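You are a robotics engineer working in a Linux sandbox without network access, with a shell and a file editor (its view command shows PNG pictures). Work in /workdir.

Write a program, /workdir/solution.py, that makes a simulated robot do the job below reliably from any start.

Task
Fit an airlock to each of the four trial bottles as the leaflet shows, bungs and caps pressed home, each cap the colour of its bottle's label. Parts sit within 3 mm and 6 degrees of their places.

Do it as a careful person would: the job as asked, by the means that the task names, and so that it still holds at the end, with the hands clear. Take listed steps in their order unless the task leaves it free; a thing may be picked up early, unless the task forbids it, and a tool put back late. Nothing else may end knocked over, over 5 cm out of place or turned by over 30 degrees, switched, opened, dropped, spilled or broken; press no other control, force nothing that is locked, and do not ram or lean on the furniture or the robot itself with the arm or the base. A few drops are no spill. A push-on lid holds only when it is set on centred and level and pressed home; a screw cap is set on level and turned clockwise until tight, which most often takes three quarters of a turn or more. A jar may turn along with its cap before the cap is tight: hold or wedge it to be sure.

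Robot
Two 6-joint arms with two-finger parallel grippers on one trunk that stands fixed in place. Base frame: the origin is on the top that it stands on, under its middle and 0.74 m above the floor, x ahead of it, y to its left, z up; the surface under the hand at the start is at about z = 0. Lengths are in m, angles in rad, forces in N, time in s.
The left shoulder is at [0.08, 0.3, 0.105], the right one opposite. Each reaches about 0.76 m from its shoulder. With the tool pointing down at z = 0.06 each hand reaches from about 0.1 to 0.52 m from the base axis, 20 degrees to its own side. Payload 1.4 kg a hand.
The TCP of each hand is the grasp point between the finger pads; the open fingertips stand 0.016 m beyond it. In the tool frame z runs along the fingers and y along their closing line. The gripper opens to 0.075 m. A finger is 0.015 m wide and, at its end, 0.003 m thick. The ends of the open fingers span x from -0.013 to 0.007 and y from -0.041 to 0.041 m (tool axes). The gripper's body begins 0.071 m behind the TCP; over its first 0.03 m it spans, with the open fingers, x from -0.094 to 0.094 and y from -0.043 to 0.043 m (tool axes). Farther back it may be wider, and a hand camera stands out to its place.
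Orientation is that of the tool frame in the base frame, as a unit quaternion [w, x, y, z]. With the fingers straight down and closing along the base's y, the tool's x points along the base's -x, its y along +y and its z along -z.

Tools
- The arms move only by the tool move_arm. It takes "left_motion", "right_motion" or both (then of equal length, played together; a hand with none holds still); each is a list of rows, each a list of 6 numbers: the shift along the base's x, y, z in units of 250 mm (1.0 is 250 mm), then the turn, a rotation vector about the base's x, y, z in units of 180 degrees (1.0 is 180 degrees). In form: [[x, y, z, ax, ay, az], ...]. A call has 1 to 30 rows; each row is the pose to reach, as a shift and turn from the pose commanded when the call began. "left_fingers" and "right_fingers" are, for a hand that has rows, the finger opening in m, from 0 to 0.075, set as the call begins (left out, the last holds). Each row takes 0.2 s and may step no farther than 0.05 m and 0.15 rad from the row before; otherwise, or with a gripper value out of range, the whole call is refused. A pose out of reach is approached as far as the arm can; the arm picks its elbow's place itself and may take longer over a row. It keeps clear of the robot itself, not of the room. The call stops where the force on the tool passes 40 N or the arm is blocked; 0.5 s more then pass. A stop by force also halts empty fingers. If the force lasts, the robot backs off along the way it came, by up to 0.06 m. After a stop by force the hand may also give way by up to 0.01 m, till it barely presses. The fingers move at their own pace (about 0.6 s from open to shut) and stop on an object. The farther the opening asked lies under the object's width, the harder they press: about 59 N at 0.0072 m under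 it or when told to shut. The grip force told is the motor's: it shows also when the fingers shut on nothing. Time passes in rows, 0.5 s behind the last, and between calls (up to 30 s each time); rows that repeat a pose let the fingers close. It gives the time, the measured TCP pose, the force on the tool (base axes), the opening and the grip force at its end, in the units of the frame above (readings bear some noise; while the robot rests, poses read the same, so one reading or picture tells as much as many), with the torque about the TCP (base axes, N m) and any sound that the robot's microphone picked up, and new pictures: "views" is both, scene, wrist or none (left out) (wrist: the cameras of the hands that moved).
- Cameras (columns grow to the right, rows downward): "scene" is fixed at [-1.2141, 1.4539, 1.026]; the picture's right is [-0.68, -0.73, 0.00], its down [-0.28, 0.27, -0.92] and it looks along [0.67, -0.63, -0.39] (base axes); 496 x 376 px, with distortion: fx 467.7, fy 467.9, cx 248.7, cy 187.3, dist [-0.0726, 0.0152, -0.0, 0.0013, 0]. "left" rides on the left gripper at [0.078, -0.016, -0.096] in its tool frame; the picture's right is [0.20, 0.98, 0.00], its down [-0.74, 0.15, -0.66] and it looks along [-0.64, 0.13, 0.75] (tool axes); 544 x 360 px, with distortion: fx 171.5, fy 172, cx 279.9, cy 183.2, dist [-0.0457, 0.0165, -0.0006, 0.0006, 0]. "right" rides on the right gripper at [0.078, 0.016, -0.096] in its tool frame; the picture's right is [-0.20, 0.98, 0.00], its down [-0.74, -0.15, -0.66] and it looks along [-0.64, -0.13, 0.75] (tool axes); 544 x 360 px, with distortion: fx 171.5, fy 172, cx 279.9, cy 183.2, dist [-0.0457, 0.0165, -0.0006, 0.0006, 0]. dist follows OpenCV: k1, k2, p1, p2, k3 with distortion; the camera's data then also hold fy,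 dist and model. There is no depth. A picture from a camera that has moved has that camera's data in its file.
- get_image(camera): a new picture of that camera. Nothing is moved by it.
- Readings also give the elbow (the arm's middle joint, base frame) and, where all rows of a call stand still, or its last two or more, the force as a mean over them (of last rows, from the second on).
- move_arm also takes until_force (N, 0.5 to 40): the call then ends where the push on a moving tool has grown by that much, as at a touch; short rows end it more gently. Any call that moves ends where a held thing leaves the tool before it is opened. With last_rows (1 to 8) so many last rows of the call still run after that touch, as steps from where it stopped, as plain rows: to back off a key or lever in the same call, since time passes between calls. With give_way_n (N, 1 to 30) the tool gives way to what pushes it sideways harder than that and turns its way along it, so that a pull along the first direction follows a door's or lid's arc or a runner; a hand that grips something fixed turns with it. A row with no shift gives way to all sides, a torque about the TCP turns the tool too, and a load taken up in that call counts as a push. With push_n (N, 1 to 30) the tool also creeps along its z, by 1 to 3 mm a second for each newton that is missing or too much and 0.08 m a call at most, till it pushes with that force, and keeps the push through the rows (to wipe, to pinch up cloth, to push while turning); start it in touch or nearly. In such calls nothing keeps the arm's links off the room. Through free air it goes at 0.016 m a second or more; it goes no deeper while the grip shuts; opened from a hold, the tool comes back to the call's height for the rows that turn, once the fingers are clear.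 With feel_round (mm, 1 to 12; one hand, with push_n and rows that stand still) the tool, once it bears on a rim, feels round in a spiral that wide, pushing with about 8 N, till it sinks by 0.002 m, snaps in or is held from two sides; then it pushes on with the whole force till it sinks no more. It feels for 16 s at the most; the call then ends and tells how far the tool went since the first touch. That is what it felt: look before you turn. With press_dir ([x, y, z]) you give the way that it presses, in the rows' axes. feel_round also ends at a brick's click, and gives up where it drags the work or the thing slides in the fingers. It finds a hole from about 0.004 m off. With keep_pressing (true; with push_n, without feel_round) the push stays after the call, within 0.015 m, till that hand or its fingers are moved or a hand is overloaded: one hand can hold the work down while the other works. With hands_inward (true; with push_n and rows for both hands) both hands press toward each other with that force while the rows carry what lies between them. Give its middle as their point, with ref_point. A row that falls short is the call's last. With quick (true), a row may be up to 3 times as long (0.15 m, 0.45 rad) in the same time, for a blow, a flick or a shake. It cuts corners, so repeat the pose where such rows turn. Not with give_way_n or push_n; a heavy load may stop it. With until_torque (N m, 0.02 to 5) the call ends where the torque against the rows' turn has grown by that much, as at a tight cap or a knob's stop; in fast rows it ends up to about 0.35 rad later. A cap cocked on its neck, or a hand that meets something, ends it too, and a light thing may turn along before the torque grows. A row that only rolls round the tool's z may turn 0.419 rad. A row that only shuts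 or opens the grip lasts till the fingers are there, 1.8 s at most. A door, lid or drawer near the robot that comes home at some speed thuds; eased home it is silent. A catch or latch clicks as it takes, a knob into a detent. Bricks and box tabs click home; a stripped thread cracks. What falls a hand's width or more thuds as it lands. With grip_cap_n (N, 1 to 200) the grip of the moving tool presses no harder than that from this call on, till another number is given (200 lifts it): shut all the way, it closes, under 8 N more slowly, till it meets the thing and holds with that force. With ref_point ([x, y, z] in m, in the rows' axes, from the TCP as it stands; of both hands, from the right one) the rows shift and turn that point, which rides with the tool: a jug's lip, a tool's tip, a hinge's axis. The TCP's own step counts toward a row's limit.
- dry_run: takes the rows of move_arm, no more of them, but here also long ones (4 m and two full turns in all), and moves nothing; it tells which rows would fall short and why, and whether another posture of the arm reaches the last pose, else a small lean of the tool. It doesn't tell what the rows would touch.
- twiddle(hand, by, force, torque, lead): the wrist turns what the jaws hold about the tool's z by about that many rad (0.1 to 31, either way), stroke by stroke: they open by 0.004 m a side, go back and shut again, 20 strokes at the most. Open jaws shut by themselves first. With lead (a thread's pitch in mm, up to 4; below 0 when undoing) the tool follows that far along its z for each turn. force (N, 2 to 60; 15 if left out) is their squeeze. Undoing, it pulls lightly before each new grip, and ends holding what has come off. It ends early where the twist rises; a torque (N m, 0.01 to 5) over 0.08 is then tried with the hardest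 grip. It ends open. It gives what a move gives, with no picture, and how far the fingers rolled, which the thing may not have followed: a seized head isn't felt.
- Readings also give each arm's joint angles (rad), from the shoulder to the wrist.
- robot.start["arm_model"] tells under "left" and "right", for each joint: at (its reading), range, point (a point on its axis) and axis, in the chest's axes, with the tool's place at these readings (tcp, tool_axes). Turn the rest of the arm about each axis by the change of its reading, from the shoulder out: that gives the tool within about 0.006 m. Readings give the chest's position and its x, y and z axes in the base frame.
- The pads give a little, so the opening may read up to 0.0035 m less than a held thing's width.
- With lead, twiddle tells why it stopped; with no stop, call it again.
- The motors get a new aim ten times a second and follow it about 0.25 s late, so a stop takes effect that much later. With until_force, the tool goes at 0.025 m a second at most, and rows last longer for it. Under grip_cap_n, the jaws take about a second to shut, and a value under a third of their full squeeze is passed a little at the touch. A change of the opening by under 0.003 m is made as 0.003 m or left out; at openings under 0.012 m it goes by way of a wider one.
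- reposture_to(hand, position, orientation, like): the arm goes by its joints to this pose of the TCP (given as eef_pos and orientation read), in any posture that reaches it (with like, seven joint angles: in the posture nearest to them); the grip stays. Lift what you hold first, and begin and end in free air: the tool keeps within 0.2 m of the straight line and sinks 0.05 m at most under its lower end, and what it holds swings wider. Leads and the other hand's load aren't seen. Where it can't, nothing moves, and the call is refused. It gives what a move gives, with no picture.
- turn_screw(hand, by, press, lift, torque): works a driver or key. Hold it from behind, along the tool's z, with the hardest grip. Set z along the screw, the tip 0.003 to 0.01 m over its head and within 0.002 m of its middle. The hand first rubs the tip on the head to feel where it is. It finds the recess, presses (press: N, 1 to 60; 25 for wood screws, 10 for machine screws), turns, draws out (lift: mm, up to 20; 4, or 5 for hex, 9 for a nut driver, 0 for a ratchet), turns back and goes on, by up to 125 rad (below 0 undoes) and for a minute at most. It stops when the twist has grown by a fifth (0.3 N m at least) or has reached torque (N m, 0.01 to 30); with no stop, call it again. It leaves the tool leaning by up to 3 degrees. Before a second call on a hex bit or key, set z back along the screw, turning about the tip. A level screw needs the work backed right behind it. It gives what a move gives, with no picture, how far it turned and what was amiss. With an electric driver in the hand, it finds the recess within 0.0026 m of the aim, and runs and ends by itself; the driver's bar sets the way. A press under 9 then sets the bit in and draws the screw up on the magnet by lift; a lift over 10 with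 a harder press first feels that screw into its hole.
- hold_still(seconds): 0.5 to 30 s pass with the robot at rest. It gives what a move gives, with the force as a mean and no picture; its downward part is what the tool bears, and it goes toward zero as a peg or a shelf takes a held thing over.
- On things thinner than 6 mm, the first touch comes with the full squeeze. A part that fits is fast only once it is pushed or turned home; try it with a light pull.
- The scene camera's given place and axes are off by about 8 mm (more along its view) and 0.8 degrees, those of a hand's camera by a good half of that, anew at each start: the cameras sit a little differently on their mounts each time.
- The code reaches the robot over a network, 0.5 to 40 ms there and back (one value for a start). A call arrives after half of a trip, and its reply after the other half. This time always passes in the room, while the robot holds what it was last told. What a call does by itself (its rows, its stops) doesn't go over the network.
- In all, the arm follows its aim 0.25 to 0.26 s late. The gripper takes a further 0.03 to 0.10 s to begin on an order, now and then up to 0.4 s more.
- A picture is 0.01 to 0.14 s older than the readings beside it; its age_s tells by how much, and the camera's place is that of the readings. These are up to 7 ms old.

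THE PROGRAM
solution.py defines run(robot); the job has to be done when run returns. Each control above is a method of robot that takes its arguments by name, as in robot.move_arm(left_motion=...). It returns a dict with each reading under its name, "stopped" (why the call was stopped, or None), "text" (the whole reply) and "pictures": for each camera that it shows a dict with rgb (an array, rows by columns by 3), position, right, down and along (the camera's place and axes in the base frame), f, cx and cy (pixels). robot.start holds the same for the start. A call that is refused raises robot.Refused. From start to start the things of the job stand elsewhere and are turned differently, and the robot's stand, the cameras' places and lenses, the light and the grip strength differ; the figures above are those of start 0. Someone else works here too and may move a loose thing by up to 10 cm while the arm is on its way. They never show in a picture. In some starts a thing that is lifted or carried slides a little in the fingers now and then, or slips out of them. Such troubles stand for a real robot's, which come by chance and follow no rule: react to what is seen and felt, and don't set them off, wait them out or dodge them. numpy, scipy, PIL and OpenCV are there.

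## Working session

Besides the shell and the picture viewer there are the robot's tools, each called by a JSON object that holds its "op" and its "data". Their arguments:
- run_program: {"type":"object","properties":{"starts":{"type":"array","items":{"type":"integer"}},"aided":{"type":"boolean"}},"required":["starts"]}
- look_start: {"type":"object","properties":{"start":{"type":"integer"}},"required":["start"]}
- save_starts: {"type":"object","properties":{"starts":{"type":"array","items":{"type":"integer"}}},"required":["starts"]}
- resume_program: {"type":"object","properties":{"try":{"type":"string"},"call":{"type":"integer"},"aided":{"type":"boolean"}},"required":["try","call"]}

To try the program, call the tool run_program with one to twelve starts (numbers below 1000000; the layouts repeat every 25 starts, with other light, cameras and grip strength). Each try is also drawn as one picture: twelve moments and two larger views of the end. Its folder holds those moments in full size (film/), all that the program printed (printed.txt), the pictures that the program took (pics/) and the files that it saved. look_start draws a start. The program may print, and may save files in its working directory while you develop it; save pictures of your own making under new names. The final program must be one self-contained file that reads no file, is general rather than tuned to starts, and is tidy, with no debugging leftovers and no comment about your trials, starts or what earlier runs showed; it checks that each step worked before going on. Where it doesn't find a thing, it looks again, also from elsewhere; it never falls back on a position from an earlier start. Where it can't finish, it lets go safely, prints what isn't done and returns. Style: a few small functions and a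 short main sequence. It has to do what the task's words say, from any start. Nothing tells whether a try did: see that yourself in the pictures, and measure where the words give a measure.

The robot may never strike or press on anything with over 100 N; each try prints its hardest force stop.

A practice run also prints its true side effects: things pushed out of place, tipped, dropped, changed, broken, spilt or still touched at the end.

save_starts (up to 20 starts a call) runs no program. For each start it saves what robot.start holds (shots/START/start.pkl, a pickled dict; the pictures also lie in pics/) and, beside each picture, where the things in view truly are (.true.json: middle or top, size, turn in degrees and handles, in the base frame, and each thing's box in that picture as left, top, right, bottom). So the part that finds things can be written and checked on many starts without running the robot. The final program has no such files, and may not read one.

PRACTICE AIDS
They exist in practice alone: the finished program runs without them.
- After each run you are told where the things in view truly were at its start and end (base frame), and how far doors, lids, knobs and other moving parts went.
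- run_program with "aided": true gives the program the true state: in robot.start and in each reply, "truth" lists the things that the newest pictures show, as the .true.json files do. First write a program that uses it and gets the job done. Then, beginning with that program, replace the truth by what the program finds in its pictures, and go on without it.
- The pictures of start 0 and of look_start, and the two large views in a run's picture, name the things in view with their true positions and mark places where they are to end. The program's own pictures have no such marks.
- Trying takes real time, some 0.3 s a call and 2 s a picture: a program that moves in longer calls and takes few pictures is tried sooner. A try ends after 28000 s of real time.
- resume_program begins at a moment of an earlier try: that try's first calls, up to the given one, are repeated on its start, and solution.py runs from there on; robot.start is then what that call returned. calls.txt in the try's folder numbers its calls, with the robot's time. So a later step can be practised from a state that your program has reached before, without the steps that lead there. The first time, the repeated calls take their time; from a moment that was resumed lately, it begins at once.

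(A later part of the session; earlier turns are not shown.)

```bash
cd /workdir && cat src/h_grasps.py src/i_bench.py
```

```text
# ---------------------------------------------------------------------------- choosing grasps

YAWS = np.radians(np.arange(-180, 180, 10))
PITCHES = np.radians([*range(-140, -60, 10), *range(-60, 60, 5), *range(60, 141, 10)])
LIFT, ROOM = 0.04, 0.006
FINGERTIP = np.array([[0.007, 0, 0.013], [-0.006, 0, 0.013]])


def grasps(kind):
    """Tool poses in the part's frame, by grip, hold and yaw about its axis, and how good each hold is."""
    pitch, depth = (a.ravel() for a in np.meshgrid(PITCHES, [0.003, 0.007, 0.01]))
    pinch = np.c_[np.full_like(depth, -0.001), 0 * depth, depth]
    down = np.c_[np.sin(pitch), 0 * pitch, np.cos(pitch)]
    height = kind.grips[:, :1] + dot(FINGERTIP[:, None] - pinch, down).max(0)
    poses = frame(height[..., None, None] * UP, hand_rotation(YAWS, pitch[:, None])) @ frame(-pinch)[:, None]
    liking = (1 - (depth / 0.014) ** 3) * (1 - 0.2 * np.abs(np.abs(pitch) - 0.5))
    return poses, liking * 0.85 ** np.arange(len(kind.grips))[:, None]


def comfort(arm, tools, radius, scene, force=0):
    """From 0 to 1: how far the arm is from its limits and from other things, at each pose and above it."""
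    joints = arm.model.joints(shifted(tools[..., None, :, :], np.linspace(0, LIFT, 3)[:, None] * UP))
    ease = arm.readiness(joints).min(-1) * ramp(np.abs(tools[..., 2, 1]), 0.8, 0)
    able = ease > 0
    if able.any():
        pressing = arm.bent(joints[able, 0], tools[able, :3, 3], force)
        centres, radii = arm.balls(arm.model.links(joints[able]), 2 * (radius + ROOM))
        gaps = scene.gaps(centres, radii)
        room = ramp((gaps / np.clip(0.5 * radii, 0.002, 0.012)).min((1, 2)), 0.2, 1.2) * (0.7 + 10 * gaps.mean((1, 2)))
        room *= ramp(arm.own_room(joints[able], 2 * (radius + ROOM)).min(1), 0.002, 0.018)
        ease[able] *= room * ramp(joint_slack(pressing), -0.1, 0.08)
    return ease


class Stop:
    """A pose for a part, with the comfort of each arm's grasps there."""

    def __init__(self, bench, part, pose, force=0, without=None):
        self.part, self.pose, (self.grasps, self.liking) = part, pose, grasps(part.kind)
        scene = Scene(bench.things(part, without))
        self.ease = np.array([[comfort(arm, tools, radius, scene, force)
                               for tools, radius in zip(pose @ self.grasps, part.kind.grips[:, 1])]
                              for arm in bench.arms])


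class Move:
    """The best way for either arm to bring a part from one stop to another."""

    def __init__(self, bench, start, end):
        merits = np.sqrt(start.ease.max(-1) * end.ease.max(-1)) * start.liking
        side, grip, hold = np.unravel_index(merits.argmax(), merits.shape)
        self.merit, self.arm, self.part, self.goal = merits.max(), bench.arms[side], start.part, end.pose
        self.grasp = start.grasps[grip, hold, start.ease[side, grip, hold].argmax()]
        self.radius = start.part.kind.grips[grip, 1]


def best_of(moves):
    return max(moves, key=lambda move: move.merit)


def spare_poses(bench, part, away_from=None):
    """Ways to lay the part down, or to stand it up, at a few roomy and level spots near it."""
    spots = np.mgrid[-0.25:0.13:0.015, -0.48:0.46:0.015, 0:1].reshape(3, -1).T
    spots[:, 2], level = ground_height(spots), turn(YAWS[::4, None] * UP)[:, 0]
    spots = spots[np.ptp(ground_height(spots[:, None] + (part.kind.half_length + 0.015) * level), axis=1) == 0]
    scene, chosen = Scene([thing for thing in bench.things(part) if thing not in (MAT, TABLE)]), []
    merit = 2 * scene.gaps(spots, part.kind.half_length + 0.02) + scene.gaps(spots + 0.09 * UP, 0.06)
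    merit -= 0.05 * length(spots - part.place) + (length(spots - away_from.place) < 0.18 if away_from else 0)
    for _ in range(3):
        chosen.append(spots[merit.argmax()])
        merit[length(spots - chosen[-1]) < 0.1] = -1
    if part.kind is BODY:
        axes = level
    elif part.axis[2] < -0.5:
        axes = np.vstack([level, UP, -UP])
    else:
        axes = UP[None] if part.kind is CAP else np.vstack([level, UP])
    return resting(part.kind, frame_along(np.array(chosen)[:, None], axes).reshape(-1, 4, 4))


def detour(bench, part, end=None, away_from=None):
    """The best move to a spare pose, such that the part can go on from there to the end."""
    start, moves = Stop(bench, part, part.pose), []
    for stop in (Stop(bench, part, pose) for pose in spare_poses(bench, part, away_from)):
        moves.append(Move(bench, start, stop))
        moves[-1].merit *= 0.05 + 0.7 * (Move(bench, stop, end).merit if end else 0)
    return best_of(moves)


def clearing(bench, part):
    """Moves that take a neighbour away from the part, rated by how much easier that makes it to get at."""
    for neighbour in [other for other in bench.loose if 0 < length(other.place - part.place) < 0.15]:
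        move = detour(bench, neighbour, away_from=part)
        move.merit *= 0.1 + Stop(bench, part, part.pose, without=neighbour).ease.max()
        yield move


def plan(bench, parts, goal):
    """Move one of the parts to the goal; failing that, to where it is easier to take, or clear its neighbour."""
    end = Stop(bench, parts[0], goal, parts[0].kind.push)
    move = best_of(Move(bench, Stop(bench, part, part.pose), end) for part in parts)
    if move.merit < 0.35:
        move = best_of([move] + [detour(bench, part, end) for part in parts])
    if move.merit < 0.02:
        move = best_of([move, *clearing(bench, move.part)])
    if not move.merit:
        raise Trouble("neither hand can get at the part")
    return move
# ---------------------------------------------------------------------------- the bench

SEARCH_PLACES = [np.array([x, y, 0.02]) for x in (-0.19, 0.08) for y in (-0.42, -0.26, -0.09, 0.09, 0.26, 0.42)]
ROUND_ABOUT = 0.012 * np.vstack([np.zeros(3), np.eye(3), -np.eye(3)])


class Bench:
    """What is known of the arms, the furniture and the parts."""

    def __init__(self, robot):
        self.arms = left, right = Arm(robot, "left"), Arm(robot, "right")
        left.other, right.other = right, left
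        self.fixtures, self.loose, self.fitted, self.not_there = list(FURNITURE), [], [], []
        self.backdrops = [WALLS]    # what pale parts are hard to make out against
        self.strictness = 1.0       # lowered whenever a whole search fails

    def survey(self):
        """Calibrate both arms and find the parts. Returns the colours of the labels."""
        views = [view for arm in self.arms for view in self.take_bearings(arm)]
        self.backdrops.append(find_leaflet(views, Scene(FURNITURE)))
        self.fixtures.append(self.backdrops[-1])
        for _ in range(2):
            self.find_missing(views)
        return read_labels(views, Scene(FURNITURE))[0]

    def take_bearings(self, arm):
        views, scene = look_round(arm), Scene(FURNITURE)
        arm.model.find_board(views)
        arm.model.fit(views, [MAT, RACK, BLOCK], scene, [28, 22, 16, 12], keep=False)
        arm.model.fit(views, LANDMARKS, scene, [9, 6, 4, 3, 2, 2])
        arm.table_colour = table_colour(views, scene)
        for view in views:
            view.table_colour = arm.table_colour
        foot = arm.model.foot[:3, 3] * [1, 1, 0]
        self.fixtures.append(Thing(cone(0, 0.15, 0.055) + box(0.045, 0.105, 0, 0.025), frame(foot)))
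        self.fixtures.append(Thing(cone(0, 0.9, 0.04), frame(foot - arm.foot)))
        return views

    def things(self, *but):
        """All that stands on the table."""
        return self.fixtures + [part for part in self.loose + self.fitted if part not in but]

    def around(self, arm, *but):
        """All that an arm has to keep clear of."""
        return self.things(*but) + [arm.other.as_thing()]

    def landmarks(self):
        return LANDMARKS + [part for part in self.fitted if part.kind in (BUNG, BODY)]

    def missing(self):
        wanted = list(ALL_PARTS)
        for part in self.loose + self.fitted + [arm.load for arm in self.arms if arm.load]:
            wanted.remove((part.kind, part.colour))
        return wanted

    def find_missing(self, views):
        found = find_parts(self.missing(), views, self.things() + self.not_there, 0.33 * self.strictness)
        for part in found:
            if part.kind is CUP:
                part.sure = turn_closed_end_up(part, views, Scene(self.things())) > 1 and part.axis[2] > 0.9
        self.loose += found

    def search(self, near):
        """Look over the table, from a place outward, until no part is missing."""
        views = []
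        for place in [near] + sorted(SEARCH_PLACES, key=lambda place: length(place - near)):
            if not self.missing():
                return
            views += self.look_at(place, UP, 0.22)
            if len(views) > 1:
                self.find_missing(views)
        self.not_there, self.strictness = [], 0.85 * self.strictness

    def go(self, arm, joints):
        """Bring the arm to these joint angles, after the other arm has made way if it must."""
        line = np.linspace(arm.joints, joints, 12)[1:]
        crowded = arm.clearance(line, Scene([arm.other.as_thing()])).min() < 0.015
        stops = [] if crowded else route(arm, joints, Scene(self.around(arm)))
        if not stops:
            self.park(arm.other)
            stops = route(arm, joints, Scene(self.around(arm)))
        if not stops:
            raise arm.held_up(joints, "there is no free way")
        follow(arm, stops)

    def park(self, arm):
        follow(arm, route(arm, posture(arm, REST), Scene(self.around(arm))))

    def back_off(self, arm):
        """Draw the hand out straight: upward with a load, else on the line that gets it clear soonest."""
        tool, share = arm.tool, np.linspace(0, 1, 5)[:, None]
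        ways = np.vstack([UP] if arm.load else [share * UP - (1 - share) * tool[:3, 2], tool[:3, 0], tool[:3, 0] + UP])
        lines = shifted(tool, unit(ways)[:, None] * np.arange(0, 0.08, 0.005)[:, None])
        joints = arm.model.joints(lines)
        room = arm.clearance(np.nan_to_num(joints), Scene(self.around(arm)))
        room = np.where(joint_slack(joints) > 0, room.clip(None, 0.014), -0.02)
        best = np.argmax(room.sum(1) + 10 * room[:, 1:9].min(1))
        if room[best].argmax():
            arm.glide(lines[best, room[best].argmax()])

    def look(self, arm):
        view = arm.look()
        held = [part for each in self.arms for part in each.held()]
        arm.model.fit([view], self.landmarks(), Scene(self.around(arm) + held), [4, 3, 2, 2])
        return view

    def viewpoint(self, arm, place, axis, distance, subject):
        """A merit and joint angles for a clear view of a place, slanting down and about along the axis."""
        ways, rolls = unit(RANDOM.normal(0, 1, (8000, 3)) + UP), RANDOM.uniform(-np.pi, np.pi, (8000, 1))
        cameras = frame_along(place + ways * distance * RANDOM.uniform(0.9, 1.7, (8000, 1)), -ways)
        cameras[:, :3, :3] @= turn(rolls * UP) @ turn([-0.45, 0, 0])
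        joints = np.vstack([arm.joints, arm.model.joints(cameras @ inverse(arm.model.mount))])
        joints = joints[arm.readiness(joints) > 0.5]
        cameras = arm.model.camera(joints)
        sight, travel = cameras[:, :3, 3] - place, length(joints - arm.joints)
        aside = unit(carry(inverse(cameras), place[None])[:, 0]) - [0, -0.435, 0.9]
        merit = (ramp(length(aside * [0.5, 1, 1]), 0.22, 0.12)
                 * ramp(np.abs(unit(sight) @ axis), 0.1, 0.75) * ramp(np.abs(unit(sight)[:, 2] - 0.6), 0.6, 0.15)
                 * ramp(np.abs(length(sight) - distance), 0.35, 0.02) * ramp(travel, 12, 0))
        best, screens = np.argsort(-merit)[:600], Scene(self.around(arm, subject))
        scene = Scene(self.around(arm) + [Thing(arm.other.as_thing().shape, frame(-LIFT * UP))])
        merit = merit[best] * ramp(arm.clearance(joints[best], scene), 0.02, 0.03)
        merit *= np.mean([~screens.hides(point, cameras[best, :3, 3]) for point in place + ROUND_ABOUT], 0) ** 2
        merit *= 1 - 0.6 * Scene(self.backdrops).hides(place, place - sight[best] * place[2] / sight[best, 2:])
        return merit.max(), joints[best[merit.argmax()]]

    def look_at(self, place, axis, distance, subject=None):
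        """A picture of a place by the nearer empty hand that can get a good one, if any can."""
        for arm in sorted(self.arms * 2, key=lambda arm: length(arm.model.foot[:3, 3] - place)):
            merit, joints = (0, None) if arm.load else self.viewpoint(arm, place, axis, distance, subject)
            if merit > 0.04:
                with suppress(Trouble):
                    follow(arm, route(arm, joints, Scene(self.around(arm))))
                    return [self.look(arm)]
        return []
```

```bash
cd /workdir && cat src/j_skills.py src/k_main.py
```

```text
# ---------------------------------------------------------------------------- taking and putting down

SLIDE = np.array([0.004, 0.0012, 0.004, 0.07, 0.025, 0.07])     # how a part may lie off in the fingers
SWIVEL = SLIDE * [1, 1, 1, 1, 6, 1]                             # and how, once it has swivelled
FLEX = 0.0003                                                   # how far the links give, in m per N
BODY_RIM = NECKS[0, 2] + BODY.seat + BODY.half_length
STRAY = np.repeat([0.003, 0.012], 3)                            # how a hand may be off in an odd posture
HOPS = np.vstack([np.zeros(3), 0.003 * turn(np.radians([0, 180, 60, 240, 120, 300])[:, None] * UP)[:, 0]])
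JIGGLE = np.array([[0.005 * np.cos(0.8 * i) * (i < 10), 0.005 * np.sin(0.8 * i) * (i < 10), -0.002 * min(i, 4)]
                   for i in range(12)])


def without_spin(old, new):
    """The new pose of a round part, turned about its axis to lie nearest to the old one."""
    angle = np.arccos(np.clip(old[:3, 2] @ new[:3, 2], -1, 1))
    return nudged(old, np.r_[new[:3, 3] - old[:3, 3], angle * unit(np.cross(old[:3, 2], new[:3, 2]))])


def look_closely(bench, part, view):
    """Measure a loose part anew. Returns whether it lies just where it was thought to."""
    old, others = part.pose, bench.things(part)
    slides = RANDOM.normal(0, 1, (16, 49, 6)) * [[[0.005, 0.005, 0, tilt, tilt, 0.15]] for tilt in [0, 0.2] * 8]
    if refine(part, nudged(old, slides), [view], Scene(others), tether=10) > 0.4:
        snap_to_edges(part, view, others)
    else:
        part.pose, part.sure = old, part.kind is not CUP
        views = [view] + bench.look_at(part.place, UP, 0.16, part)
        poses = np.concatenate([nudged(old, slides), rough_poses(part.kind, part.place)])
        if refine(part, poses, views, Scene(others), tether=5) < 0.27 * bench.strictness:
            bench.loose.remove(part)
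            bench.not_there.append(Thing(part.shape, old))
            raise Trouble(f"the {part.kind.name} is not where it was seen", old[:3, 3])
    part.pose = without_spin(old, part.pose)
    return length(part.place - old[:3, 3]) < 0.006 and part.axis @ old[:3, 2] > 0.985


def find_closed_end(bench, cup):
    views = []
    for _ in range(3):
        for view in bench.look_at(cup.place, cup.axis, 0.15, cup):
            look_closely(bench, cup, view)
            views.append(view)
        if turn_closed_end_up(cup, views, Scene(bench.things(cup))) > 0.6:
            break
    cup.sure = True


def take(bench, move):
    """Pick the part up. Returns False, with nothing touched, if a close look calls for a new plan."""
    arm, part = move.arm, move.part
    if not part.sure:
        return find_closed_end(bench, part)
    above = arm.model.joints(shifted(part.pose @ move.grasp, LIFT * UP))
    arm.set_fingers(2 * (move.radius + ROOM))
    bench.go(arm, above)
    if not look_closely(bench, part, bench.look(arm)):
        return False
    tool = part.pose @ move.grasp
    if length(arm.joints - above) > 0.15:
        bench.go(arm, above)
    arm.glide(shifted(tool, 0.004 * UP))
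    if arm.tool[2, 3] > tool[2, 3] + 0.012:
        bench.loose.remove(part)
        raise arm.held_up(arm.joints, "the fingers came down on something")
    arm.settle(tool, tolerance=0.001)
    bench.loose.remove(part)
    arm.grab(part, move.radius)
    if not arm.holds():
        raise Trouble(f"the fingers did not get the {part.kind.name}")
    arm.glide(shifted(arm.tool, LIFT * UP))
    return True


def easiest(bench, arm, goals, force=0, rises=(0,)):
    """Of these goals for the held part, turned any way about its axis and raised if need be, the easiest to reach."""
    goals = (goals[..., None, :, :] @ frame(np.zeros(3), turn(YAWS[:, None] * UP))).reshape(-1, 4, 4)
    for raised in (shifted(goals, rise * UP) for rise in rises):
        ease = comfort(arm, raised @ inverse(arm.grip), arm.radius, Scene(bench.things()), force)
        if ease.any():
            return raised[ease.argmax()]
    raise Trouble(f"the {arm.load.kind.name} lies badly in the fingers")


def let_go(bench, arm, pose, parts):
    arm.set_fingers(2 * (arm.radius + ROOM))
    arm.load.pose = pose
    parts.append(arm.load)
    arm.load = None
    arm.glide(shifted(arm.tool, 0.015 * UP))
    bench.back_off(arm)


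def set_down(bench, arm, goals):
    goal = easiest(bench, arm, goals, rises=(0, 0.004, 0.01, 0.025))
    bench.go(arm, arm.tool_joints(shifted(goal, LIFT * UP)))
    arm.glide(goal @ inverse(arm.grip), pace=0.008)
    let_go(bench, arm, goal, bench.loose)


# ---------------------------------------------------------------------------- fitting


def rough_grip(arm, views, slide):
    """The grip that fits the views best, should the part have slid or swivelled between the fingers."""
    slides = np.mgrid[-2:2.1:0.33, 0:1, -2:2.1:0.33, 0:1, -3:3.1:0.3, 0:1].reshape(6, -1).T
    grips = nudged(arm.grip, slides * slide)
    scores = edge_match(arm.load, arm.tool @ grips, views)
    return grips[np.argmax(scores - 0.025 * length(slides))]


def fit_grip(bench, arm, views, slide):
    """Fit the grip to the views, together with how far each camera strays from where it is thought to be.

    Returns how well it fits, the grip, and the motion from where the hand is thought to be to where it is.
    """
    part, axes, pick = arm.load, np.kron(np.eye(2), arm.tool[:3, :3]), np.eye(len(views) + 1)
    part.pose, views = arm.tool @ rough_grip(arm, views, slide), [copy(view) for view in views]
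    poses, pivot, state = np.array([each.pose for each in [part] + views]), frame(part.place), np.zeros((len(pick), 6))
    trust = block_diag(axes @ np.diag(slide ** -2) @ axes.T, *[np.diag(STRAY ** -2)] * len(views))
    for reach in (6, 4, 3, 2, 2):
        scene, weight, pull = Scene(bench.things() + [part]), trust, -trust @ state.ravel()
        for view, own in zip(views, pick[1:]):
            for things, mix in ((bench.landmarks(), -own), ([part], pick[0] + pick[1] - own)):
                more = softened(*edge_evidence(view, things, scene, reach, pivot[:3, 3]), PLAY / 2)
                weight, pull = weight + np.kron(np.outer(mix, mix), more[0]), pull + np.kron(mix, more[1])
        state += np.linalg.solve(weight, pull).reshape(-1, 6)
        slid, *strays = nudged(pivot, state) @ inverse(pivot)
        for each, pose in zip([part] + views, ([strays[0] @ slid] + strays) @ poses):
            each.pose = pose
    grip = without_spin(arm.grip, inverse(arm.tool) @ slid @ poses[0])
    return sum(share_on_edges(view, part, scene) for view in views), grip, strays[0]


def find_in_hand(bench, arm, views):
    """Measure the grip in the holding hand's view and others. A swivel is believed only where they show it clearly.

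    Returns how the hand strays.
    """
    views[0].pose = arm.tool @ arm.model.mount
    for view in views[1:]:
        arm.blank_out(view)
    plain, swivelled = (fit_grip(bench, arm, views, slide) for slide in (SLIDE, SWIVEL))
    _, arm.grip, stray = swivelled if swivelled[0] > plain[0] + 0.15 else plain
    return stray


def over_rim(arm, goal):
    """The goal; for a cup, which falls the last of its way, at the height where the fingertips just clear the body."""
    tips = carry(goal @ inverse(arm.grip), FINGERTIP)[:, 2].min()
    return shifted(goal, (BODY_RIM + 0.002 - tips) * UP) if arm.load.kind is CUP else goal


def line_up(bench, arm, goal):
    """Hold the part over the goal and look at it with both hands. Returns the goal as this arm has to aim for it."""
    kind = arm.load.kind
    for _ in range(4):
        goal, tip, axis = easiest(bench, arm, over_rim(arm, goal), kind.push), arm.tip(), arm.grip[:3, 2]
        bench.go(arm, arm.tool_joints(shifted(goal, (kind.entry + 0.018) * UP)))
        from_aside = bench.look_at(carry(arm.tool, tip[None])[0], arm.tool[:3, 1], 0.15)
        stray = find_in_hand(bench, arm, [bench.look(arm)] + from_aside)
        if length(arm.tip() - tip) < 0.006 and arm.grip[:3, 2] @ axis > 0.995:
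            return inverse(stray) @ over_rim(arm, goal)
    raise Trouble(f"the {kind.name} does not lie still in the fingers")


def slide_in(arm, goal):
    """Lower the part to the goal, jiggling it where it sticks. If it stands on a rim, lift it and return False."""
    kind, tool = arm.load.kind, goal @ inverse(arm.grip)
    arm.settle(shifted(tool, (kind.entry + 0.004) * UP), arm.tip())
    first = shifted(arm.tool, (tool[2, 3] + max(kind.entry - 0.014, 0.001) - arm.tool[2, 3]) * UP)
    for aim, allowed in ((first, kind.entry - 0.006), (shifted(tool, 0.001 * UP), 0.007 if kind.push else 0.004)):
        arm.glide(aim, pace=0.006)
        if arm.held()[0].place[2] > goal[2, 3] + allowed:
            arm.move(shifted(arm.aim, JIGGLE))
        if arm.held()[0].place[2] > goal[2, 3] + allowed:
            arm.glide(shifted(tool, (kind.entry + 0.012) * UP))
            return False
    return True


def press_home(arm):
    """Press ever harder until a push fit snaps, then ease off as far as the arm has bent. Returns whether it is home."""
    start, height, point = arm.aim, arm.tool[2, 3], arm.held()[0].place
    for force in np.arange(10, 1.4 * arm.load.kind.push, 5):
        if "snap" in arm.heard or not arm.press(joints_for(start), point, force):
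            break
    sunk = height - arm.tool[2, 3] - FLEX * force
    arm.press(joints_for(shifted(start, -max(sunk, 0) * UP)), point, 0)
    return "snap" in arm.heard or arm.load.kind is BODY


def grip_anew(arm, goal):
    """Take a fresh hold of a part that stands in its seat, with the fingertips well above the seat's rim."""
    part, arm.load = arm.load, None
    arm.set_fingers(2 * arm.radius + ROOM)
    part.pose = goal
    rise = goal[2, 3] + part.kind.grips[0, 0] + 0.001 - carry(arm.tool, FINGERTIP)[:, 2].min()
    arm.settle(shifted(arm.tool, rise * UP), tolerance=0.001)
    arm.grab(part, arm.radius)


def drop_in(arm, goal):
    """Centre a cup and let it fall. Returns whether it has gone down, so that the fingers now close on nothing."""
    arm.settle(goal @ inverse(arm.grip), arm.tip(), tolerance=0.0004)
    cup, arm.load = arm.held()[0], None
    arm.set_fingers(2 * (arm.radius + ROOM))
    arm.grab(cup, arm.radius)
    return not arm.holds()


def bring_home(arm, goal):
    """Drop a cup in; press the other parts, with a fresh hold if need be. Returns whether it worked."""
    if arm.load.kind is CUP:
        return drop_in(arm, goal)
    if press_home(arm):
        return True
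    grip_anew(arm, goal)
    return press_home(arm)


def insert(bench, arm, goal):
    """Fit the held part. A cup that does not go down, or a cap that does not even go in, must be upside down."""
    kind, went_in = arm.load.kind, False
    for hops in (HOPS[:1], HOPS, 1.5 * HOPS):
        aim, arm.heard = line_up(bench, arm, goal), ""
        if any(slide_in(arm, shifted(aim, hop)) for hop in hops):
            if bring_home(arm, aim):
                return let_go(bench, arm, goal, bench.fitted)
            bench.back_off(arm)
            went_in = True
    if kind is CUP or kind is CAP and not went_in:
        arm.grip = arm.grip @ frame(np.zeros(3), turn([np.pi, 0, 0]))
    raise Trouble(f"the {kind.name} does not go home")


def empty_hands(bench):
    """Get both hands clear and empty. Returns where a part has slipped out, if one has."""
    lost = None
    for arm in bench.arms:
        if arm.load and not arm.holds():
            lost = arm.held()[0].place * [1, 1, 0] + 0.045 * UP
            arm.set_fingers(2 * (arm.radius + ROOM))
            arm.load = None
        bench.back_off(arm)
    for arm in bench.arms:
        if arm.load:
            bench.park(arm.other)
            set_down(bench, arm, spare_poses(bench, arm.held()[0]))
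    return lost


def fit(bench, kind, colour, neck):
    """Fit one part at a neck, trying again after any trouble. Returns whether it is done."""
    goal, near = frame(neck + kind.seat * UP), None
    for arm in bench.arms:
        arm.shunned.clear()
    for _ in range(16):
        try:
            if near is not None:
                lost = empty_hands(bench)
                bench.search(near if lost is None else lost)
            parts, near = [part for part in bench.loose if part.colour == colour], None
            if not parts:
                raise Trouble(f"no {kind.name} is in sight")
            move = plan(bench, parts, goal)
            if take(bench, move):
                if move.goal is goal:
                    insert(bench, move.arm, goal)
                    return True
                set_down(bench, move.arm, move.goal)
        except Trouble as trouble:
            print(trouble)
            near = trouble.place
    return False
# ---------------------------------------------------------------------------- the job


def clear_off(bench):
    """Put down whatever is still held and take both hands away."""
    for arm in bench.arms * 3:
        with suppress(Trouble):
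            empty_hands(bench)
            bench.park(arm)


def run(robot):
    bench = Bench(robot)
    labels, undone = bench.survey(), {}
    bench.search(BLOCK.place + 0.05 * UP)
    for kind in (BUNG, BODY, CUP, CAP):
        for neck, label in reversed(list(zip(NECKS, labels))):
            if label not in undone and not fit(bench, kind, label if kind is CAP else kind.name, neck):
                undone[label] = kind.name
    clear_off(bench)
    for label, name in undone.items():
        print(f"Not done: the {label} bottle's airlock, from its {name} on.")
```

```bash
cd /workdir && sed -n 84,205p src/c_vision.py; cat src/g_survey.py; cat dev/build.sh; cat dev/trace.py; cat dev/tail_log.py
```

```text
    edges, seen = 0, 0.5
    for view in views:
        weight = view.sees(points, scene) * ramp(length(points - view.eye), 0.5, 0.15)
        contrast = length(np.gradient(pick_pixels(view.image, view.project(points)), axis=0))
        edges, seen = edges + (weight * np.tanh(contrast / 8)).sum(1), seen + weight.sum(1)
    middle = across[np.argmax((edges / seen)[:-width] + (edges / seen)[width:]) + width // 2]
    return Thing(LEAFLET.shape, shifted(LEAFLET.pose, [0, middle, 0]))


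def outline(view, thing, scene):
    """The visible points of a thing's outline, their pixels, outward normals and pixel gradients."""
    points, along, outward = thing.contour(view.eye)
    seen = view.sees(points, scene)
    points, along, outward = points[seen], along[seen], outward[seen]
    pixels = view.project(points)
    normals = unit(view.project(points + 1e-4 * along) - pixels) @ [[0, 1], [-1, 0]]
    rate = dot(view.project(points + 1e-4 * outward) - pixels, normals)[:, None] / 1e-4
    return points, pixels, normals * np.sign(rate), outward * np.abs(rate)


def edge_offsets(view, colour, pixels, normals, reach):
    """How far along each normal the colour ends, in pixels, and how clearly. Pale parts may show any edge."""
    steps, pale = np.arange(-reach - 2, reach + 2.1, 0.5), colour in ("body", "cup")
    lines = pixels[:, None] + steps[:, None] * normals[:, None]
    colours = sum(pick_pixels(view.image, lines + normals[:, None] @ [[0, by], [-by, 0]]) for by in (-1.2, 0, 1.2)) / 3
    like = pick_pixels(view.likeness(colour), lines)
    contrast = length(colours[:, 5:-3] - colours[:, 3:-5]) * view.shows(lines[:, 4:-4])
    fall = like[:, :-8] - like[:, 8:]
    contrast *= 2.5 * ramp(fall, -0.2, 0.1) if pale else ramp(fall, 0, 0.3)
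    steps, each = steps[4:-4], np.arange(len(pixels))
    best = np.argmax(np.sqrt(contrast) * np.exp(-0.5 * (steps / reach) ** 2), 1).clip(1, len(steps) - 2)
    best = (best + np.argmax([contrast[each, best + i] for i in (-1, 0, 1)], 0) - 1).clip(1, len(steps) - 2)
    before, peak, after = (contrast[each, best + i] for i in (-1, 0, 1))
    fine = np.clip(0.5 * (before - after) / np.minimum(before - 2 * peak + after, -1e-6), -0.5, 0.5)
    return steps[best] + 0.5 * fine, ramp(peak, 4, 20) * (peak >= np.maximum(before, after))


def edge_evidence(view, things, scene, reach, pivot):
    """Normal equations for the nudge about the pivot that brings the things onto their edges."""
    weight, pull = np.zeros((6, 6)), np.zeros(6)
    for thing in things:
        points, pixels, normals, gradients = outline(view, thing, scene)
        if len(points):
            near = max(1, 0.15 / length(points - view.eye).mean())
            offsets, clarity = edge_offsets(view, thing.colour, pixels, normals, near * reach)
            spread = near * max(0.5, reach / 3)
            slopes = np.c_[gradients, np.cross(points - pivot, gradients)]
            trust = clarity / (1 + (offsets / spread) ** 2) ** 2 / (3 * (spread / near) ** 2)
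            weight, pull = weight + (slopes.T * trust) @ slopes, pull + slopes.T @ (trust * offsets)
    return weight, pull


def share_on_edges(view, thing, scene):
    _, pixels, normals, _ = outline(view, thing, scene)
    if not len(pixels):
        return 0
    offsets, clarity = edge_offsets(view, thing.colour, pixels, normals, 2)
    return np.mean(clarity * np.exp(-2 * offsets ** 2))


def softened(weight, pull, spread):
    """The evidence that is left once an independent error of this spread is allowed for."""
    soft = np.linalg.inv(np.eye(6) + weight * spread ** 2)
    return soft @ weight, soft @ pull


# ---------------------------------------------------------------------------- calibration

ERROR_SPREAD = np.repeat([0.02, 0.02, 0.05, 0.05, 0.006, 0.006], 3)     # foot, joint zeros, camera mount
PLAY = np.repeat([0.0005, 0.0015], 3)                                   # what no such error explains


class Calibration:
    """An arm's true foot, joint zeros and camera mount, found from the board's edges in its pictures."""

    def __init__(self, foot, mount):
        self.rough_foot, self.rough_mount = foot, mount
        self.errors, self.records = np.zeros(18), []

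    @property
    def foot(self):
        return nudged(self.rough_foot, self.errors[:6])

    @property
    def mount(self):
        return nudged(self.rough_mount, self.errors[12:])

    def links(self, joints):
        return self.foot @ link_frames(joints + self.errors[6:12])

    def tool(self, joints):
        return self.links(joints)[..., 6, :, :]

    def joints(self, tool):
        return joints_for(inverse(self.foot) @ tool) - self.errors[6:12]

    def camera(self, joints):
        return self.tool(joints) @ self.mount

    def find_board(self, views):
        """Move the origin to where the pictures best show the dark mat on the wooden table."""
        share = np.linspace(-1, 1, 15)
        rim = np.array([[t, side] for t in share for side in (-1, 1)] + [[side, t] for t in share for side in (-1, 1)])
        band = np.pad(np.vstack([rim * (MAT_HALF + 0.025), rim * (MAT_HALF - 0.025)]), [(0, 0), (0, 1)])
        middles = np.mgrid[0.22:0.45:0.01, -0.16:0.165:0.01, 0:1].reshape(3, -1).T
        wood, seen = 0, 0
        for view in views:
            pixels = view.project(middles[:, None] + band)
            shown = view.shows(pixels)
            wood, seen = wood + shown * pick_pixels(view.likeness("wood"), pixels), seen + shown
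        outside, inside = np.split((wood - seen * np.sum(wood) / np.sum(seen)) / (seen + 1), 2, axis=1)
        self.rough_foot = shifted(self.rough_foot, -middles[np.argmax((outside - inside).sum(1))])
        for view in views:
            view.pose = self.camera(view.joints)

    def fit(self, views, marks, scene, reaches, keep=True):
        """Take in the views, narrowing the search for edges step by step, and correct their poses."""
        for reach in reaches:
            evidence = [edge_evidence(view, marks, scene, reach, view.eye) for view in views]
            fresh = [(view.joints, view.pose, *softened(weight, -pull, PLAY))
                     for view, (weight, pull) in zip(views, evidence)]
            self.solve(self.records + fresh)
# ---------------------------------------------------------------------------- the first look round

# Poses of the left hand (x, y, z in the base frame, yaw and pitch in degrees); the right hand mirrors them.
SURVEY = [(0.46, 0.36, 0.19, 20, 20), (0.37, 0.40, 0.16, 120, -20), (0.44, 0.17, 0.19, 100, -25),
          (0.39, 0.18, 0.19, -40, 40), (0.35, 0.32, 0.16, -110, -30), (0.32, 0.39, 0.15, -80, -30),
          (0.16, 0.14, 0.20, -80, 35), (0.17, 0.15, 0.18, -10, 20), (0.25, 0.30, 0.17, -30, 15),
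          (0.18, 0.43, 0.15, 20, 10)]
REST = (0.22, 0.42, 0.27, 25, 40)
UNSEEN = [Thing(box(1, 1, -0.2, 0.1) + box(0.2, 1, 0, 1, x=0.78), np.eye(4)),                # parts and back wall
          Thing(box(0.07, 0.25, 0, 0.15) + box(0.07, 0.29, 0, 0.13), frame([0.27, 0, 0]))]    # bottles and rack


def posture(arm, pose):
    x, y, z, yaw, pitch = np.array(pose) * ([1, -1, 1, -1, 1] if arm.side == "right" else 1)
    return joints_for(frame([x, y, z] - arm.foot, hand_rotation(*np.radians([yaw, pitch]))))


def look_round(arm):
    """Pictures from all survey poses, on ways that are safe wherever the board lies."""
    scene, views = Scene(UNSEEN), []
    arm.swing(joints_for(frame(arm.reading[:3, 3] + 0.05 * UP, turn([0, -0.15, 0]) @ arm.reading[:3, :3])),
              fingers=WIDE_OPEN)
    for pose in [*SURVEY, REST]:
        with suppress(Trouble):
            follow(arm, route(arm, posture(arm, pose), scene))
        views.append(arm.look())
    return views
#!/bin/bash
# usage: build.sh [dev tail files]
cd /workdir; python3 - "$@" <<'P'
import glob,sys
s='\n\n'.join(open(f).read() for f in sorted(glob.glob('src/*_*.py')))
for f in sys.argv[1:]: s+=open(f).read()
open('solution.py','w').write(s); compile(s,'solution.py','exec')
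P


# ---- dev tracing (not part of the final program)
import traceback
def wrap(name,after=None,before=None,owner=None):
    f=getattr(owner,name) if owner else globals()[name]
    def g(*a,**k):
        if before: before(*a,**k)
        r=f(*a,**k)
        if after: after(r,*a,**k)
        return r
    setattr(owner,name,g) if owner else globals().__setitem__(name,g)
LOG=[]; G={}
def note(*a):
    r=G['robot']; LOG.append(f"c{r.n} t{r.last['time']:.0f} "+' '.join(map(str,a)))
def tn(part): return true_near(G['bench'],part) or ''
wrap('__init__',lambda r,b,robot:G.update(bench=b),owner=Bench)
wrap('__init__',lambda r,t,what,*a:note('TROUBLE',what),owner=Trouble)
wrap('plan',lambda m,b,parts,goal:note('plan',m.arm.side,m.part.colour,m.part.place*1000,f'tilt {np.degrees(np.arccos(m.part.axis[2].clip(-1,1))):.0f} pitch {np.degrees(np.arctan2(-m.grasp[2,0],-m.grasp[2,2])):.0f} merit {m.merit:.2f}','goal' if m.goal is goal else f'DETOUR {m.goal[:3,3]*1000}'))
wrap('refine',lambda r,*a,**k:G.update(score=r))
wrap('look_closely',lambda r,b,p,v:note('  close',r,f"{G['score']:.2f}",tn(p)),lambda b,p,v:G.update(old=p.pose))
wrap('turn_closed_end_up',lambda r,p,*a:note('  end',f'{r:.2f}',p.place*1000,p.axis))
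wrap('grab',lambda r,a,*_:note('  grab',f'w {a.opening*1000:.1f} g {gripf(a):.0f}'),owner=Arm)
wrap('viewpoint',lambda r,b,a,place,axis,d,sj:note('  view',a.side,f'{r[0]:.2f}',(a.model.camera(r[1])[:3,3]-place)*1000,f'dq {length(r[1]-a.joints):.1f}') if not a.load else 0,owner=Bench)
wrap('fit_grip',lambda r,*a:G.setdefault('fs',[]).append(r[0]))
def _fih(r,b,a,v):
    note('  hand',len(v),'%.2f/%.2f'%tuple(G['fs'][-2:]),(step_between(G['grip'],a.grip)*SC)[[0,1,2,4]],tn(a.load))
    G.setdefault('hands',[]).append(dict(n=G['robot'].n,kind=a.load.kind.name,colour=a.load.colour,tool=a.tool,old=G['grip'],new=a.grip,side=a.side,opening=a.opening,mount=a.model.mount,fitted=[(p.kind.name,p.pose) for p in b.fitted],cams=[a.side,a.other.side,a.other.side],views=[(x.pose,x.joints,x.table_colour) for x in v],truth=G['robot'].truth,origin=board_origin(b)))
wrap('find_in_hand',_fih,lambda b,a,v:G.update(grip=a.grip))
wrap('glide',lambda r,a,*_,**k:G.setdefault('gl',[]).append(a.load and (a.held()[0].place,force(a)[2])),owner=Arm)
wrap('slide_in',lambda r,a,goal:note('  slide',r,*[f'{(p-goal[:3,3])*1000}/{f:.0f}' for p,f in G['gl'][:None if r else -1]]),lambda *a:G.update(gl=[]))
def _home(r,a,tool,point=None,tolerance=0):
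    if tolerance==.0004:
        g=tool@a.grip; note('  home',(a.held()[0].place-g[:3,3])*1000,g[:3,3]*1000,tn(a.load))
        if INSIDE:
            v=[a.other.look(),a.look()][::-1]; b=G['bench']
            G.setdefault('inside',[]).append(dict(n=G['robot'].n,kind='cup',colour='cup',tool=a.tool,old=a.grip,new=a.grip,goal=g,side=a.side,opening=a.opening,mount=a.model.mount,fitted=[(p.kind.name,p.pose) for p in b.fitted],cams=[a.side,a.other.side],views=[(x.pose,x.joints,x.table_colour) for x in v],truth=G['robot'].truth,origin=board_origin(b)))
wrap('settle',_home,owner=Arm)
wrap('drop_in',lambda r,a,g:note('  drop',r,tn(a.load)))
INSIDE=True
wrap('grip_anew',lambda r,*a:note('  REGRIP'))
wrap('press',lambda r,a,j,p,f:G.setdefault('pr',[]).append(f"{f:.0f}:{a.held()[0].place[2]*1000:.0f}/{force(a)[2]:.0f}"),owner=Arm)
wrap('press_home',lambda r,a:note('  press',r,a.heard,*G.pop('pr',[])))
wrap('find_missing',lambda r,b,v:note('  missing',len(v),[c for k,c in b.missing()]),owner=Bench)
def _fit(r,b,kind,colour,neck):
    note('FIT',colour,r)
    if CHECKPOINTS: checkpoint(b,G['labels'])
wrap('fit',_fit)
def _sv(r,b):
    G['labels']=r; note('labels',r)
    if CHECKPOINTS: checkpoint(b,r)
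wrap('survey',_sv,owner=Bench)
CHECKPOINTS=True; RESUME=None; _print=print; print=lambda *a:0
_run=run
def run(robot):
    G['robot']=robot=Logged(robot); t0=time.process_time()
    try:
        if RESUME:
            bench,labels=restore(robot,*RESUME); G.update(bench=bench,labels=labels); _fit0=fit; done=[len(bench.fitted)]
            def fit1(*a):
                done[0]-=1; return done[0]>=0 or _fit0(*a)
            bench.survey=lambda:labels
            globals().update(Bench=lambda r:bench,fit=fit1)
        _run(robot)
    except Exception: note(traceback.format_exc()[-900:]); _print(LOG[-1][-300:])
    finally:
        open('trace.txt','w').write('\n'.join(LOG)); pickle.dump(G.get('hands'),open('hands.pkl','wb')); pickle.dump(G.get('inside'),open('inside.pkl','wb')); robot.save()
        _print(f"calls {robot.n} time {robot.last['time']:.0f} cpu {time.process_time()-t0:.0f} fitted {len(G['bench'].fitted)}")


import pickle, time, os, glob
np.set_printoptions(precision=1,suppress=True,linewidth=190)
SC=np.r_[[1000]*3,[57.3]*3]
LIMIT=1100
class Logged:
    def __init__(s,robot):
        s.robot=robot; s.start=robot.start; s.Refused=robot.Refused; s.log=[('start',{},robot.start)]; s.last=robot.start; s.truth=robot.start.get('truth',[]); s.base=0
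    def __getattr__(s,name):
        def call(**kw):
            if s.n>LIMIT: raise RuntimeError('call limit')
            r=getattr(s.robot,name)(**kw); s.log.append((name,kw,r))
            if 'time' in r: s.last=r
            if r.get('truth'): s.truth=r['truth']
            return r
        return call
    @property
    def n(s): return s.base+len(s.log)-1
    def save(s): pickle.dump(s.log,open('log.pkl','wb'))
class _P(pickle.Pickler):
    def persistent_id(s,o):
        if isinstance(o,Logged): return 'robot'
        if isinstance(o,type) and globals().get(o.__name__) is o: return o.__name__
        if isinstance(o,Kind): return o.name.upper()
        if isinstance(o,Thing):
            for k in ('MAT','TABLE','BLOCK','RACK'):
                if o is globals()[k]: return k
        if isinstance(o,np.ndarray) and o.dtype==np.float32 and o.shape==(360,544): return 'map'
def checkpoint(bench,extra=None):
    robot=bench.arms[0].robot; state={k:v for k,v in bench.__dict__.items() if k!='survey'}
    _P(open(f'cp{robot.n}.pkl','wb')).dump((state,extra))
def restore(robot,run,n):
    class U(pickle.Unpickler):
        def persistent_load(s,k): return robot if k=='robot' else None if k=='map' else globals()[k]
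    state,extra=U(open(f'/workdir/runs/{run}/cp{n}.pkl','rb')).load(); bench=Bench.__new__(Bench); bench.__dict__=state
    if robot is not None: robot.base=n
    bench.__dict__.setdefault('backdrops',[WALLS]+[f for f in bench.fixtures if len(f.shape.solids)==1 and abs(f.pose[0,2])>.3])
    for a,o in zip(bench.arms,bench.arms[::-1]): a.other=o; a.__dict__.setdefault('shunned',[np.full(6,9.)])
    return bench,extra
def board_origin(bench):
    a=bench.arms[0]; m=a.foot-a.model.foot[:3,3]
    return np.array([min((.305,.355),key=lambda x:abs(x-m[0])),min((-.1,-.05,0,.05,.1),key=lambda y:abs(y-m[1])),0])
def true_near(bench,part):
    "error (mm) of the part's place against the newest truth, true tilt, own tilt"
    T=[t for t in bench.arms[0].robot.truth if t['name'].endswith(part.kind.name)]
    if not T: return None
    o=board_origin(bench); t=min(T,key=lambda t:length(np.array(t['centre'])-o-part.place))
    return f"err {(part.place+o-t['centre'])*1000} tilt {np.degrees(np.arccos(part.axis[2].clip(-1,1))):.1f}/{t['tilt']} true {(np.array(t['centre'])-o)*1000}"
def force(arm): r=arm.robot.last; return np.array(r[arm.side+'_wrist_force'])
def gripf(arm): return arm.robot.last[arm.side+'_gripper_force']
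```

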